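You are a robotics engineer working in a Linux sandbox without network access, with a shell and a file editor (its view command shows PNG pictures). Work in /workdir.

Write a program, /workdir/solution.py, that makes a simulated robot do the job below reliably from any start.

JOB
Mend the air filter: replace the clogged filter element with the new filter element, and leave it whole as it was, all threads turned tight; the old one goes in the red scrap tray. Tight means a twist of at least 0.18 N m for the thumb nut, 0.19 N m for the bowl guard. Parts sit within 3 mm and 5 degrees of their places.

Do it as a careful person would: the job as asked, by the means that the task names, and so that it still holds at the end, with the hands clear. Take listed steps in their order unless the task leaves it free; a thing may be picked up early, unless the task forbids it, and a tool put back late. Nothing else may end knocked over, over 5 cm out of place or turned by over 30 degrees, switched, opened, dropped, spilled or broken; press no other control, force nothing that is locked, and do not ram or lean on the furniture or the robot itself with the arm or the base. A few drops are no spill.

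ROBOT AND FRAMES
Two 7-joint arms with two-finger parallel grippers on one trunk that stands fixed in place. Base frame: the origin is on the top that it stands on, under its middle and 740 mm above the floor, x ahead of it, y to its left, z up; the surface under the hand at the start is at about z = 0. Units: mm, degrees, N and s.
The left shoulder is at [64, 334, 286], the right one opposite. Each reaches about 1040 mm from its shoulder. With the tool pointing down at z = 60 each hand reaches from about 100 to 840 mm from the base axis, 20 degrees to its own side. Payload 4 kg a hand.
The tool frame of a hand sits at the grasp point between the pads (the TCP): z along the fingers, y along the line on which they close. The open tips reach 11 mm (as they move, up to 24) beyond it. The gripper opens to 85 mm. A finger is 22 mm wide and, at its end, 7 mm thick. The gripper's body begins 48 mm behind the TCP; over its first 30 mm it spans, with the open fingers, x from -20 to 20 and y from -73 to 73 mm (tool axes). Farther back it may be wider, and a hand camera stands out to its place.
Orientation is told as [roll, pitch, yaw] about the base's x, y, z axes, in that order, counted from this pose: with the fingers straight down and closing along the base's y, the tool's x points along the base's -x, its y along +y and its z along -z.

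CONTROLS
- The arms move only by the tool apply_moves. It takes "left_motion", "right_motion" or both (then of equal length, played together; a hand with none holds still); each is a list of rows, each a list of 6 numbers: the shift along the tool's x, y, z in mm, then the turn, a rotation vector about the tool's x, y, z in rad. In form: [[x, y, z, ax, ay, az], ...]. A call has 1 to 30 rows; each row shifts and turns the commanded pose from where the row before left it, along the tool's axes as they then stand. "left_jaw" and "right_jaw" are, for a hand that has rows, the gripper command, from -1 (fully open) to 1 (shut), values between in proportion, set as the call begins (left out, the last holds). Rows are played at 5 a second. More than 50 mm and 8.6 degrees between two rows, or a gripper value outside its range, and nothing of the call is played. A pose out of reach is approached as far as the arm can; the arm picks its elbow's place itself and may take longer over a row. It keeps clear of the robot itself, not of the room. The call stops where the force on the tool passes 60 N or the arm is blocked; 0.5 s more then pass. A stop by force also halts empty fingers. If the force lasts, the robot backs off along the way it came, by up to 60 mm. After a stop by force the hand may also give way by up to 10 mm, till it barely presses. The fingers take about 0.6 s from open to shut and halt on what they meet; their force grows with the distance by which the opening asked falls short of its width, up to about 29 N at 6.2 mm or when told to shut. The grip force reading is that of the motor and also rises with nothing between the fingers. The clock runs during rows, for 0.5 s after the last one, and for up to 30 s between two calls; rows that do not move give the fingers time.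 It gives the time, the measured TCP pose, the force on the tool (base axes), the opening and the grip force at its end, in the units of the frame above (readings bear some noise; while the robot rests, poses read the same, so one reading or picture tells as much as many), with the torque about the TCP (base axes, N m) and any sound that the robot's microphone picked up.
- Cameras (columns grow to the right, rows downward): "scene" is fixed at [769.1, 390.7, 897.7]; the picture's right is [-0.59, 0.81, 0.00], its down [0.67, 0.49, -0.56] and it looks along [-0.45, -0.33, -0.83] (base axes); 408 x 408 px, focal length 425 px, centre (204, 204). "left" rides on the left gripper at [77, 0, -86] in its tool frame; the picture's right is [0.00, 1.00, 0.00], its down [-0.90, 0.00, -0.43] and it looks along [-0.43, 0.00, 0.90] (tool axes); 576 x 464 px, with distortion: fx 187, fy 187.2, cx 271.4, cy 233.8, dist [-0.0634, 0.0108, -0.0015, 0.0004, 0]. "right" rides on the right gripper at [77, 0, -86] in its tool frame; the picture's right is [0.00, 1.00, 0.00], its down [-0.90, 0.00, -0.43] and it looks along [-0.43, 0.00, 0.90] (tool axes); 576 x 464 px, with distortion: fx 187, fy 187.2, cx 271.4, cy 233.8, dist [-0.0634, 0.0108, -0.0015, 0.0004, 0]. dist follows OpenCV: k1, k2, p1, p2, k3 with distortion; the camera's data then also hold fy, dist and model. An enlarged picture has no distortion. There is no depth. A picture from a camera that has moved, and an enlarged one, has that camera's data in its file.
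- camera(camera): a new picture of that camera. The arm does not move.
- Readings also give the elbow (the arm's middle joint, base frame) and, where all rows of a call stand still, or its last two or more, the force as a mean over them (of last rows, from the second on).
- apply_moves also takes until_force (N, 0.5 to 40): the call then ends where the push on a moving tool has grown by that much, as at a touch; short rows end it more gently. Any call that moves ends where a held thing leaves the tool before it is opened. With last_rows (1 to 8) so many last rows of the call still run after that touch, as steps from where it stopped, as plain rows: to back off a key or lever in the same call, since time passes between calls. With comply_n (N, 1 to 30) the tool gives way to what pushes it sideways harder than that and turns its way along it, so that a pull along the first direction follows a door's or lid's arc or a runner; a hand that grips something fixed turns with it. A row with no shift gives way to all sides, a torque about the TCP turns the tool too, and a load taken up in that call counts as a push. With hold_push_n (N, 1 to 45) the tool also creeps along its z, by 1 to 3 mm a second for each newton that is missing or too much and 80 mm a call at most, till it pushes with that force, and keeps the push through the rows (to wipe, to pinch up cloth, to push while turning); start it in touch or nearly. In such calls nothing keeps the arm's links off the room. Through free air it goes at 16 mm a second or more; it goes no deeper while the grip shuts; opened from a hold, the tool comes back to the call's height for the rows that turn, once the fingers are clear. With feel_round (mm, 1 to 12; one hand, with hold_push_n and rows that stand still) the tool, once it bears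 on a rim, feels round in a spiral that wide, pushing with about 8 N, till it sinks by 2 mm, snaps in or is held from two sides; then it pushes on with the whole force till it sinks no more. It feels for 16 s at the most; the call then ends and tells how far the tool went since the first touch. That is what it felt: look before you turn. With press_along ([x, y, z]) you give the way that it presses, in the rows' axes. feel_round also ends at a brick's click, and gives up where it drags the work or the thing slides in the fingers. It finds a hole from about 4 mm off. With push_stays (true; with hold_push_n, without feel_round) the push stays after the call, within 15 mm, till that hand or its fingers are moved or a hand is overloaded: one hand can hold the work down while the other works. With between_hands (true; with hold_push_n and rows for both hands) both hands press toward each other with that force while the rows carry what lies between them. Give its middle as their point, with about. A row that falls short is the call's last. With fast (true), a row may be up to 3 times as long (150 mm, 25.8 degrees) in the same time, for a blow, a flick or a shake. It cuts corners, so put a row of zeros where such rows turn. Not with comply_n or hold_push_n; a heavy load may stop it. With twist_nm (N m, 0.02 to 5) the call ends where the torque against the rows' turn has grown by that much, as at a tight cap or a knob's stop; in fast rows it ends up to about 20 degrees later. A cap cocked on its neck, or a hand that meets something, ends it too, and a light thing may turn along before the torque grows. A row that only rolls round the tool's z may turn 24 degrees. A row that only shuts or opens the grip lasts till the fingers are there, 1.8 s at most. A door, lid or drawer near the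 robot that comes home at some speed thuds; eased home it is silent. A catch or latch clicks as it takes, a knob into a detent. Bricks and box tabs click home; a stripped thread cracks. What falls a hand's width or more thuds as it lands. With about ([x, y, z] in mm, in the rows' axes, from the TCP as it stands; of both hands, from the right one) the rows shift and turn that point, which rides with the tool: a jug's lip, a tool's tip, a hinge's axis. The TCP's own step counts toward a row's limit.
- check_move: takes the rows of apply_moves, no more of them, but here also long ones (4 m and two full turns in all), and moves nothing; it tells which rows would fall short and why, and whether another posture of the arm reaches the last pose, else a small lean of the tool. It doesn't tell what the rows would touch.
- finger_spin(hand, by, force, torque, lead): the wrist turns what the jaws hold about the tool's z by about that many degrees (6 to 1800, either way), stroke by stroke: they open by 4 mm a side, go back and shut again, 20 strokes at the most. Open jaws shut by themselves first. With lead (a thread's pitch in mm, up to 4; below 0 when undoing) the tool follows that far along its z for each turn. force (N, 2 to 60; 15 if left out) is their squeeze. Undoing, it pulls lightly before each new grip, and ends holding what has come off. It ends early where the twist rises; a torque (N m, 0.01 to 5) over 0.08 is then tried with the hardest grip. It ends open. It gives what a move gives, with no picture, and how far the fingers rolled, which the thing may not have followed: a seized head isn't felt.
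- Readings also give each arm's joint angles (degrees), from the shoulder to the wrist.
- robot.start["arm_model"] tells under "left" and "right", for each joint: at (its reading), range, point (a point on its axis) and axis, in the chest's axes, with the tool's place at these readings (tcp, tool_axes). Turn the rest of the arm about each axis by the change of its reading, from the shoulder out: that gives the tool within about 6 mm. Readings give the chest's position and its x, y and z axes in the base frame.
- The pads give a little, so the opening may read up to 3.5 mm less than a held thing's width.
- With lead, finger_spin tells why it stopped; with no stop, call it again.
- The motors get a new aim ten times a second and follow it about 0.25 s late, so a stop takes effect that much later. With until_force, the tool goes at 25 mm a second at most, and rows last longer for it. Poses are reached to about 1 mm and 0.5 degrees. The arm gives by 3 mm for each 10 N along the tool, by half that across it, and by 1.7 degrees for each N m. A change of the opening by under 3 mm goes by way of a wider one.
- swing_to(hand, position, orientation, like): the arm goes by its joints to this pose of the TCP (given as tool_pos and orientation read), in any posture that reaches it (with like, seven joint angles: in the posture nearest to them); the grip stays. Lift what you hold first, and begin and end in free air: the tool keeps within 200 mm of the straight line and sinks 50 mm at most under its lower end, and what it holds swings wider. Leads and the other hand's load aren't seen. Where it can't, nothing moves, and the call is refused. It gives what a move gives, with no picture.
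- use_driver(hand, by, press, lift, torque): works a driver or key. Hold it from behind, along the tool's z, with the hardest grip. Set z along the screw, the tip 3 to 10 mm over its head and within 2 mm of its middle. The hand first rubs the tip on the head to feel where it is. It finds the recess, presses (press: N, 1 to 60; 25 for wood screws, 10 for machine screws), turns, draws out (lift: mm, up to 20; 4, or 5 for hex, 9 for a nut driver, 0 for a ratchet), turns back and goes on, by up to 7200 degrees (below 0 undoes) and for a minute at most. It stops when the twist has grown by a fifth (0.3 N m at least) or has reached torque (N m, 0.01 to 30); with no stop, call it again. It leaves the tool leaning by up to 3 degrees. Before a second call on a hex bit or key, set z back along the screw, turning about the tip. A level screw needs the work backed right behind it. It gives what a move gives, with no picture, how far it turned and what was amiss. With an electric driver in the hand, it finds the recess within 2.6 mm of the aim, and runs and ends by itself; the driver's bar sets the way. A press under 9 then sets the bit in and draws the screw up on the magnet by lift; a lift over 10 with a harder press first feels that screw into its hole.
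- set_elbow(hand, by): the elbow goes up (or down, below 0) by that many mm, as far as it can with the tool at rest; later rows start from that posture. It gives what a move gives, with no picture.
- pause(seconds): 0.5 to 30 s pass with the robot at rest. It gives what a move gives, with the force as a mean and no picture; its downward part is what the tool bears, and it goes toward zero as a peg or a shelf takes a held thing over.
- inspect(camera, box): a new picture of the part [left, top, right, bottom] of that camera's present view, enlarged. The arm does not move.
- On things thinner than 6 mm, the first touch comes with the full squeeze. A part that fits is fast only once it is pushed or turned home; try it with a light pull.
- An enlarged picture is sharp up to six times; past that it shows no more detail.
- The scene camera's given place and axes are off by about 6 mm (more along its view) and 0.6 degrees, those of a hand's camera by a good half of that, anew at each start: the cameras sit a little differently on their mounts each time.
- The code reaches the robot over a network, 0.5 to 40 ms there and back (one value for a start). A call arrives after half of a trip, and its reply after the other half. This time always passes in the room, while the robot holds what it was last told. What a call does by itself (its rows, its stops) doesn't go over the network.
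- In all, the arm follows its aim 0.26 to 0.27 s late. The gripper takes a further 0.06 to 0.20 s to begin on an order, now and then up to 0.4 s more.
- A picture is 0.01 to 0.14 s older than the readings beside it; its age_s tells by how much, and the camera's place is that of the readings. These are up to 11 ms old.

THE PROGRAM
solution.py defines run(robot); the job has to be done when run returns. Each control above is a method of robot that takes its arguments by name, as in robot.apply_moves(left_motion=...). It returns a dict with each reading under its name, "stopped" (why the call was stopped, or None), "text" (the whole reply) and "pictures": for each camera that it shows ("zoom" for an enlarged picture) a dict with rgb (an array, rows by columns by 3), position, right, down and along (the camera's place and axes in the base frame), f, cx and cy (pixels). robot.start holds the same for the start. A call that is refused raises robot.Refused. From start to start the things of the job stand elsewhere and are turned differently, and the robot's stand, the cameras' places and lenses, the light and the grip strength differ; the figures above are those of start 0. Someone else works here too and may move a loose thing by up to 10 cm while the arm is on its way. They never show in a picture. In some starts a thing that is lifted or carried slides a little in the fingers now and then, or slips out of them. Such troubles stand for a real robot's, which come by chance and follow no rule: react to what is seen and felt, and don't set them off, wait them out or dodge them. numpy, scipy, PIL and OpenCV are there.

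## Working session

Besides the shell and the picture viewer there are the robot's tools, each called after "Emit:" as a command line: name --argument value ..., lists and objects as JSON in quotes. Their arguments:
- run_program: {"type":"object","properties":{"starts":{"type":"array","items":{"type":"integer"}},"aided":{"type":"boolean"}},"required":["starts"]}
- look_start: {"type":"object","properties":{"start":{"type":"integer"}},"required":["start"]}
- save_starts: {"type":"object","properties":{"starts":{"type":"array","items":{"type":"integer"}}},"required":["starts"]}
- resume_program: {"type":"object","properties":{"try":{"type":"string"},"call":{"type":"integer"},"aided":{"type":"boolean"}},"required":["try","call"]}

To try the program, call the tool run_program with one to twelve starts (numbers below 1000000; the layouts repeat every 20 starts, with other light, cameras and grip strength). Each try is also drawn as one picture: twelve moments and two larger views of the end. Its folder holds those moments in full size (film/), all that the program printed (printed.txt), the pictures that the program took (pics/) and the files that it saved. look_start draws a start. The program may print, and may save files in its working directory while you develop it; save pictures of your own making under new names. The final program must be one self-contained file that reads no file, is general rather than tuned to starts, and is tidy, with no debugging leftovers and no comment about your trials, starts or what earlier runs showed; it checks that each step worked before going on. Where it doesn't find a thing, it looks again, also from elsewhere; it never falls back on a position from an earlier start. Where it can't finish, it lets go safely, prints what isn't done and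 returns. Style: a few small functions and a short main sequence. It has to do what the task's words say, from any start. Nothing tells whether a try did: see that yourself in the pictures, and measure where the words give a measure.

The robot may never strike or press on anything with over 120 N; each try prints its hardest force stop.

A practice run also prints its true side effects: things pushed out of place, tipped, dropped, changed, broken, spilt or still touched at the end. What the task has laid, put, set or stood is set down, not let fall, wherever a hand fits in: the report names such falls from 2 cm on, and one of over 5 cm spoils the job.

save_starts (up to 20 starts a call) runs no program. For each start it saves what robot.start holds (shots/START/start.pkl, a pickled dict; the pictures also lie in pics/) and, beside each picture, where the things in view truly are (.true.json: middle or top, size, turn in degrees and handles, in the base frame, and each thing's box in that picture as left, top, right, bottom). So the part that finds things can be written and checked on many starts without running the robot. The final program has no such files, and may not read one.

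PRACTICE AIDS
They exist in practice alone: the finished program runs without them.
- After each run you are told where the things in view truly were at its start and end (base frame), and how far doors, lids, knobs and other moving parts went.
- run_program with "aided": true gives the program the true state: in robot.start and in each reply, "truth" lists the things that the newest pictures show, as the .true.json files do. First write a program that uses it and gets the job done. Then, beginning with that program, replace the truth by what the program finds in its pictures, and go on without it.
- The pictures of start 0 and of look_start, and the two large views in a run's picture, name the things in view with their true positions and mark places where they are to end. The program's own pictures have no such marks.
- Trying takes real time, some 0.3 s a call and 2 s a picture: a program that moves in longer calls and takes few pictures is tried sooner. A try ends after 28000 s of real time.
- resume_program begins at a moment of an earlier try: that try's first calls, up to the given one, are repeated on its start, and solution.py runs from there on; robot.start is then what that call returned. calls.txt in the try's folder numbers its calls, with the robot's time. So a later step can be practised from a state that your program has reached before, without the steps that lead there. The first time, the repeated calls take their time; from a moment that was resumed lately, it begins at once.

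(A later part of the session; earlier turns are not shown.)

Emit:
run_program --starts '[183,184,185,186,187,188,189,190,191,192,193,194]'

```text
start 183: the program ran to its end; ended at 751 s after 369 calls; force stops 0; side effects: none; picture: runs/062_start183/film.png
truly, at the start (base frame, mm): swirl ring middle [390.0, -85.0, 71.0], turned 0.0 degrees; new filter element middle [238.0, -51.0, 20.0], turned 165.0 degrees; clear filter bowl middle [390.0, -85.0, 112.0], turned 0.0 degrees; bowl guard middle [390.0, -85.0, 103.0], turned 0.0 degrees; clogged filter element middle [390.0, -85.0, 96.0], turned 0.0 degrees; scrap top [625.0, -85.0, 4.0], turned 0.0 degrees; air filter leaflet middle [405.0, 122.0, 133.0], turned 0.0 degrees
truly, at the end (base frame, mm): swirl ring middle [390.0, -85.0, 71.0], turned 0.0 degrees; new filter element middle [389.0, -85.0, 96.0], turned 164.0 degrees; clear filter bowl middle [390.0, -85.0, 112.0], turned 47.0 degrees; thumb nut middle [390.0, -85.0, 135.0], turned -94.0 degrees; bowl guard middle [390.0, -85.0, 103.0], turned -111.0 degrees; clogged filter element middle [625.0, -84.0, 24.0], turned 32.0 degrees; scrap top [625.0, -85.0, 4.0], turned 0.0 degrees; air filter leaflet middle [405.0, 122.0, 133.0], turned 0.0 degrees; red scrap tray middle [625.0, -85.0, 18.0], turned 0.0 degrees
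The filter is mended.

start 184: the program ran to its end; ended at 747 s after 371 calls; force stops 0; side effects: none; picture: runs/062_start184/film.png
truly, at the start (base frame, mm): swirl ring middle [390.0, -85.0, 71.0], turned 0.0 degrees; new filter element middle [231.0, -124.0, 20.0], turned -126.0 degrees; clear filter bowl middle [390.0, -85.0, 112.0], turned 0.0 degrees; bowl guard middle [390.0, -85.0, 103.0], turned 0.0 degrees; clogged filter element middle [390.0, -85.0, 96.0], turned 0.0 degrees; scrap top [625.0, -85.0, 4.0], turned 0.0 degrees; air filter leaflet middle [452.0, 146.0, 133.0], turned 8.0 degrees; red scrap tray middle [625.0, -85.0, 18.0], turned 0.0 degrees
truly, at the end (base frame, mm): new filter element middle [389.0, -85.0, 96.0], turned -126.0 degrees; clear filter bowl middle [390.0, -86.0, 112.0], turned 64.0 degrees; bowl guard middle [390.0, -85.0, 103.0], turned 173.0 degrees; clogged filter element middle [625.0, -84.0, 24.0], turned 39.0 degrees; scrap top [625.0, -85.0, 4.0], turned 0.0 degrees; air filter leaflet middle [452.0, 146.0, 133.0], turned 8.0 degrees; red scrap tray middle [625.0, -85.0, 18.0], turned 0.0 degrees
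The filter is mended.

start 185: the program ran to its end; ended at 737 s after 352 calls; force stops 0; side effects: none; picture: runs/062_start185/film.png
truly, at the start (base frame, mm): new filter element middle [272.0, -11.0, 20.0], turned -74.0 degrees; clear filter bowl middle [390.0, -85.0, 112.0], turned 0.0 degrees; bowl guard middle [390.0, -85.0, 103.0], turned 0.0 degrees; clogged filter element middle [390.0, -85.0, 96.0], turned 0.0 degrees; scrap top [625.0, -85.0, 4.0], turned 0.0 degrees; air filter leaflet middle [506.0, 203.0, 133.0], turned 10.0 degrees
truly, at the end (base frame, mm): new filter element middle [390.0, -85.0, 96.0], turned -84.0 degrees; clear filter bowl middle [390.0, -84.0, 112.0], turned 30.0 degrees; thumb nut middle [390.0, -85.0, 135.0], turned -148.0 degrees; bowl guard middle [390.0, -85.0, 103.0], turned 176.0 degrees; clogged filter element middle [625.0, -85.0, 24.0], turned 89.0 degrees; scrap top [625.0, -85.0, 4.0], turned 0.0 degrees; red scrap tray middle [625.0, -85.0, 18.0], turned 0.0 degrees; air filter leaflet middle [506.0, 203.0, 133.0], turned 10.0 degrees
Trouble: the new element is no longer where it was.
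The filter is mended.

start 186: the program ran to its end; ended at 726 s after 368 calls; force stops 0; side effects: none; picture: runs/062_start186/film.png
truly, at the start (base frame, mm): swirl ring middle [410.0, 85.0, 71.0], turned 180.0 degrees; new filter element middle [630.0, 171.0, 20.0], turned -171.0 degrees; clear filter bowl middle [410.0, 85.0, 112.0], turned 180.0 degrees; bowl guard middle [410.0, 85.0, 103.0], turned 180.0 degrees; clogged filter element middle [410.0, 85.0, 96.0], turned 180.0 degrees; scrap top [175.0, 85.0, 4.0], turned 180.0 degrees; air filter leaflet middle [436.0, -215.0, 133.0], turned 164.0 degrees
truly, at the end (base frame, mm): swirl ring middle [410.0, 85.0, 71.0], turned 180.0 degrees; new filter element middle [409.0, 84.0, 96.0], turned -163.0 degrees; baffle disc middle [410.0, 85.0, 122.0], turned -125.0 degrees; clear filter bowl middle [410.0, 85.0, 112.0], turned 153.0 degrees; thumb nut middle [410.0, 85.0, 135.0], turned 177.0 degrees; bowl guard middle [410.0, 85.0, 103.0], turned -114.0 degrees; clogged filter element middle [175.0, 83.0, 24.0], turned 62.0 degrees; scrap top [175.0, 85.0, 4.0], turned 180.0 degrees; air filter leaflet middle [436.0, -215.0, 133.0], turned 164.0 degrees; red scrap tray middle [175.0, 85.0, 18.0], turned 180.0 degrees
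The filter is mended.

start 187: the program ran to its end; ended at 753 s after 378 calls; force stops 0; side effects: none; picture: runs/062_start187/film.png
truly, at the start (base frame, mm): new filter element middle [502.0, -1.0, 20.0], turned -58.0 degrees; clear filter bowl middle [410.0, 85.0, 112.0], turned 180.0 degrees; bowl guard middle [410.0, 85.0, 103.0], turned 180.0 degrees; scrap top [175.0, 85.0, 4.0], turned 180.0 degrees; air filter leaflet middle [427.0, -215.0, 133.0], turned 171.0 degrees; red scrap tray middle [175.0, 85.0, 18.0], turned 180.0 degrees
truly, at the end (base frame, mm): swirl ring middle [410.0, 85.0, 71.0], turned 180.0 degrees; new filter element middle [410.0, 84.0, 96.0], turned -58.0 degrees; baffle disc middle [410.0, 85.0, 122.0], turned -141.0 degrees; clear filter bowl middle [410.0, 85.0, 112.0], turned 154.0 degrees; thumb nut middle [410.0, 85.0, 135.0], turned 176.0 degrees; bowl guard middle [410.0, 85.0, 103.0], turned -112.0 degrees; clogged filter element middle [176.0, 86.0, 24.0], turned 67.0 degrees; scrap top [175.0, 85.0, 4.0], turned 180.0 degrees; air filter leaflet middle [427.0, -215.0, 133.0], turned 171.0 degrees; red scrap tray middle [175.0, 85.0, 18.0], turned 180.0 degrees
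The filter is mended.

start 188: the program ran to its end; ended at 739 s after 366 calls; force stops 0; side effects: none; picture: runs/062_start188/film.png
truly, at the start (base frame, mm): swirl ring middle [390.0, -85.0, 71.0], turned 0.0 degrees; new filter element middle [127.0, 41.0, 20.0], turned -35.0 degrees; clear filter bowl middle [390.0, -85.0, 112.0], turned 0.0 degrees; bowl guard middle [390.0, -85.0, 103.0], turned 0.0 degrees; clogged filter element middle [390.0, -85.0, 96.0], turned 0.0 degrees; scrap top [625.0, -85.0, 4.0], turned 0.0 degrees; air filter leaflet middle [485.0, 156.0, 133.0], turned 10.0 degrees
truly, at the end (base frame, mm): new filter element middle [390.0, -85.0, 96.0], turned -35.0 degrees; clear filter bowl middle [390.0, -85.0, 112.0], turned 64.0 degrees; thumb nut middle [390.0, -85.0, 135.0], turned 73.0 degrees; bowl guard middle [390.0, -85.0, 103.0], turned -119.0 degrees; clogged filter element middle [626.0, -82.0, 24.0], turned 19.0 degrees; scrap top [625.0, -85.0, 4.0], turned 0.0 degrees; air filter leaflet middle [485.0, 156.0, 133.0], turned 10.0 degrees; red scrap tray middle [625.0, -85.0, 18.0], turned 0.0 degrees
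The filter is mended.

start 189: the program ran to its end; ended at 786 s after 369 calls; force stops 0; side effects: none; picture: runs/062_start189/film.png
truly, at the start (base frame, mm): swirl ring middle [390.0, -85.0, 71.0], turned 0.0 degrees; new filter element middle [346.0, -211.0, 20.0], turned 102.0 degrees; clear filter bowl middle [390.0, -85.0, 112.0], turned 0.0 degrees; bowl guard middle [390.0, -85.0, 103.0], turned 0.0 degrees; clogged filter element middle [390.0, -85.0, 96.0], turned 0.0 degrees; scrap top [625.0, -85.0, 4.0], turned 0.0 degrees; air filter leaflet middle [475.0, 122.0, 133.0], turned 1.0 degrees; red scrap tray middle [625.0, -85.0, 18.0], turned 0.0 degrees
truly, at the end (base frame, mm): swirl ring middle [390.0, -85.0, 71.0], turned 0.0 degrees; new filter element middle [391.0, -85.0, 96.0], turned 101.0 degrees; clear filter bowl middle [390.0, -85.0, 112.0], turned -120.0 degrees; bowl guard middle [390.0, -85.0, 103.0], turned -129.0 degrees; clogged filter element middle [624.0, -85.0, 24.0], turned 98.0 degrees; scrap top [625.0, -85.0, 4.0], turned 0.0 degrees; air filter leaflet middle [475.0, 122.0, 133.0], turned 1.0 degrees; red scrap tray middle [625.0, -85.0, 18.0], turned 0.0 degrees
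The filter is mended.

start 190: the program ran to its end; ended at 758 s after 366 calls; force stops 0; side effects: none; picture: runs/062_start190/film.png
truly, at the start (base frame, mm): new filter element middle [247.0, -148.0, 20.0], turned -114.0 degrees; clear filter bowl middle [390.0, -85.0, 112.0], turned 0.0 degrees; bowl guard middle [390.0, -85.0, 103.0], turned 0.0 degrees; scrap top [625.0, -85.0, 4.0], turned 0.0 degrees; air filter leaflet middle [473.0, 140.0, 133.0], turned 8.0 degrees
truly, at the end (base frame, mm): new filter element middle [391.0, -86.0, 96.0], turned -114.0 degrees; clear filter bowl middle [390.0, -85.0, 112.0], turned 64.0 degrees; thumb nut middle [390.0, -85.0, 135.0], turned -68.0 degrees; bowl guard middle [390.0, -85.0, 103.0], turned -123.0 degrees; clogged filter element middle [625.0, -84.0, 24.0], turned 96.0 degrees; scrap top [625.0, -85.0, 4.0], turned 0.0 degrees; air filter leaflet middle [473.0, 140.0, 133.0], turned 8.0 degrees; red scrap tray middle [625.0, -85.0, 18.0], turned 0.0 degrees
The filter is mended.

start 191: the program ran to its end; ended at 800 s after 380 calls; force stops 0; side effects: none; picture: runs/062_start191/film.png
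truly, at the start (base frame, mm): new filter element middle [248.0, -207.0, 20.0], turned -176.0 degrees; clear filter bowl middle [390.0, -85.0, 112.0], turned 0.0 degrees; bowl guard middle [390.0, -85.0, 103.0], turned 0.0 degrees; scrap top [625.0, -85.0, 4.0], turned 0.0 degrees; air filter leaflet middle [462.0, 174.0, 133.0], turned 12.0 degrees
truly, at the end (base frame, mm): new filter element middle [390.0, -86.0, 96.0], turned 115.0 degrees; clear filter bowl middle [390.0, -85.0, 112.0], turned -107.0 degrees; thumb nut middle [390.0, -85.0, 135.0], turned -123.0 degrees; bowl guard middle [390.0, -85.0, 103.0], turned 170.0 degrees; clogged filter element middle [625.0, -83.0, 24.0], turned 10.0 degrees; scrap top [625.0, -85.0, 4.0], turned 0.0 degrees; air filter leaflet middle [462.0, 174.0, 133.0], turned 12.0 degrees; red scrap tray middle [625.0, -85.0, 18.0], turned 0.0 degrees
Trouble: the thumb nut is no longer where it was.
The filter is mended.

start 192: the program ran to its end; ended at 769 s after 348 calls; force stops 0; side effects: none; picture: runs/062_start192/film.png
truly, at the start (base frame, mm): swirl ring middle [390.0, -85.0, 71.0], turned 0.0 degrees; new filter element middle [353.0, -7.0, 20.0], turned -55.0 degrees; clear filter bowl middle [390.0, -85.0, 112.0], turned 0.0 degrees; bowl guard middle [390.0, -85.0, 103.0], turned 0.0 degrees; clogged filter element middle [390.0, -85.0, 96.0], turned 0.0 degrees; scrap top [625.0, -85.0, 4.0], turned 0.0 degrees; air filter leaflet middle [505.0, 206.0, 133.0], turned 1.0 degrees; red scrap tray middle [625.0, -85.0, 18.0], turned 0.0 degrees
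truly, at the end (base frame, mm): swirl ring middle [391.0, -85.0, 71.0], turned 0.0 degrees; new filter element middle [390.0, -86.0, 96.0], turned -55.0 degrees; clear filter bowl middle [391.0, -84.0, 112.0], turned 92.0 degrees; bowl guard middle [390.0, -85.0, 103.0], turned -151.0 degrees; clogged filter element middle [625.0, -84.0, 24.0], turned 89.0 degrees; scrap top [625.0, -85.0, 4.0], turned 0.0 degrees; red scrap tray middle [625.0, -85.0, 18.0], turned 0.0 degrees; air filter leaflet middle [505.0, 206.0, 133.0], turned 1.0 degrees
The filter is mended.

start 193: the program ran to its end; ended at 968 s after 445 calls; force stops 0; side effects: none; picture: runs/062_start193/film.png
truly, at the start (base frame, mm): swirl ring middle [460.0, 85.0, 71.0], turned 180.0 degrees; new filter element middle [742.0, 31.0, 20.0], turned -35.0 degrees; clear filter bowl middle [460.0, 85.0, 112.0], turned 180.0 degrees; bowl guard middle [460.0, 85.0, 103.0], turned 180.0 degrees; clogged filter element middle [460.0, 85.0, 96.0], turned 180.0 degrees; scrap top [225.0, 85.0, 4.0], turned 180.0 degrees; air filter leaflet middle [383.0, -103.0, 133.0], turned 178.0 degrees
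truly, at the end (base frame, mm): swirl ring middle [460.0, 85.0, 71.0], turned 180.0 degrees; new filter element middle [460.0, 85.0, 96.0], turned -1.0 degrees; baffle disc middle [460.0, 85.0, 122.0], turned -114.0 degrees; clear filter bowl middle [459.0, 85.0, 112.0], turned -136.0 degrees; thumb nut middle [460.0, 85.0, 135.0], turned -124.0 degrees; bowl guard middle [460.0, 85.0, 103.0], turned -81.0 degrees; clogged filter element middle [227.0, 82.0, 24.0], turned 29.0 degrees; scrap top [225.0, 85.0, 4.0], turned 180.0 degrees; air filter leaflet middle [383.0, -103.0, 133.0], turned 178.0 degrees; red scrap tray middle [225.0, 85.0, 18.0], turned 180.0 degrees
Trouble: the new element slipped out of the fingers.
Trouble: the new element does not go down to its place.
Trouble: the baffle disc is no longer where it was.
Trouble: a pose is out of reach.
The filter is mended.

start 194: the program ran to its end; ended at 745 s after 355 calls; force stops 0; side effects: none; picture: runs/062_start194/film.png
truly, at the start (base frame, mm): new filter element middle [192.0, -73.0, 20.0], turned -35.0 degrees; clear filter bowl middle [390.0, -85.0, 112.0], turned 0.0 degrees; bowl guard middle [390.0, -85.0, 103.0], turned 0.0 degrees; scrap top [625.0, -85.0, 4.0], turned 0.0 degrees; air filter leaflet middle [431.0, 148.0, 133.0], turned -17.0 degrees
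truly, at the end (base frame, mm): new filter element middle [390.0, -86.0, 96.0], turned -36.0 degrees; clear filter bowl middle [390.0, -85.0, 112.0], turned 46.0 degrees; bowl guard middle [390.0, -85.0, 103.0], turned -99.0 degrees; clogged filter element middle [626.0, -83.0, 24.0], turned 35.0 degrees; scrap top [625.0, -85.0, 4.0], turned 0.0 degrees; air filter leaflet middle [431.0, 148.0, 133.0], turned -17.0 degrees; red scrap tray middle [625.0, -85.0, 18.0], turned 0.0 degrees
The filter is mended.
```

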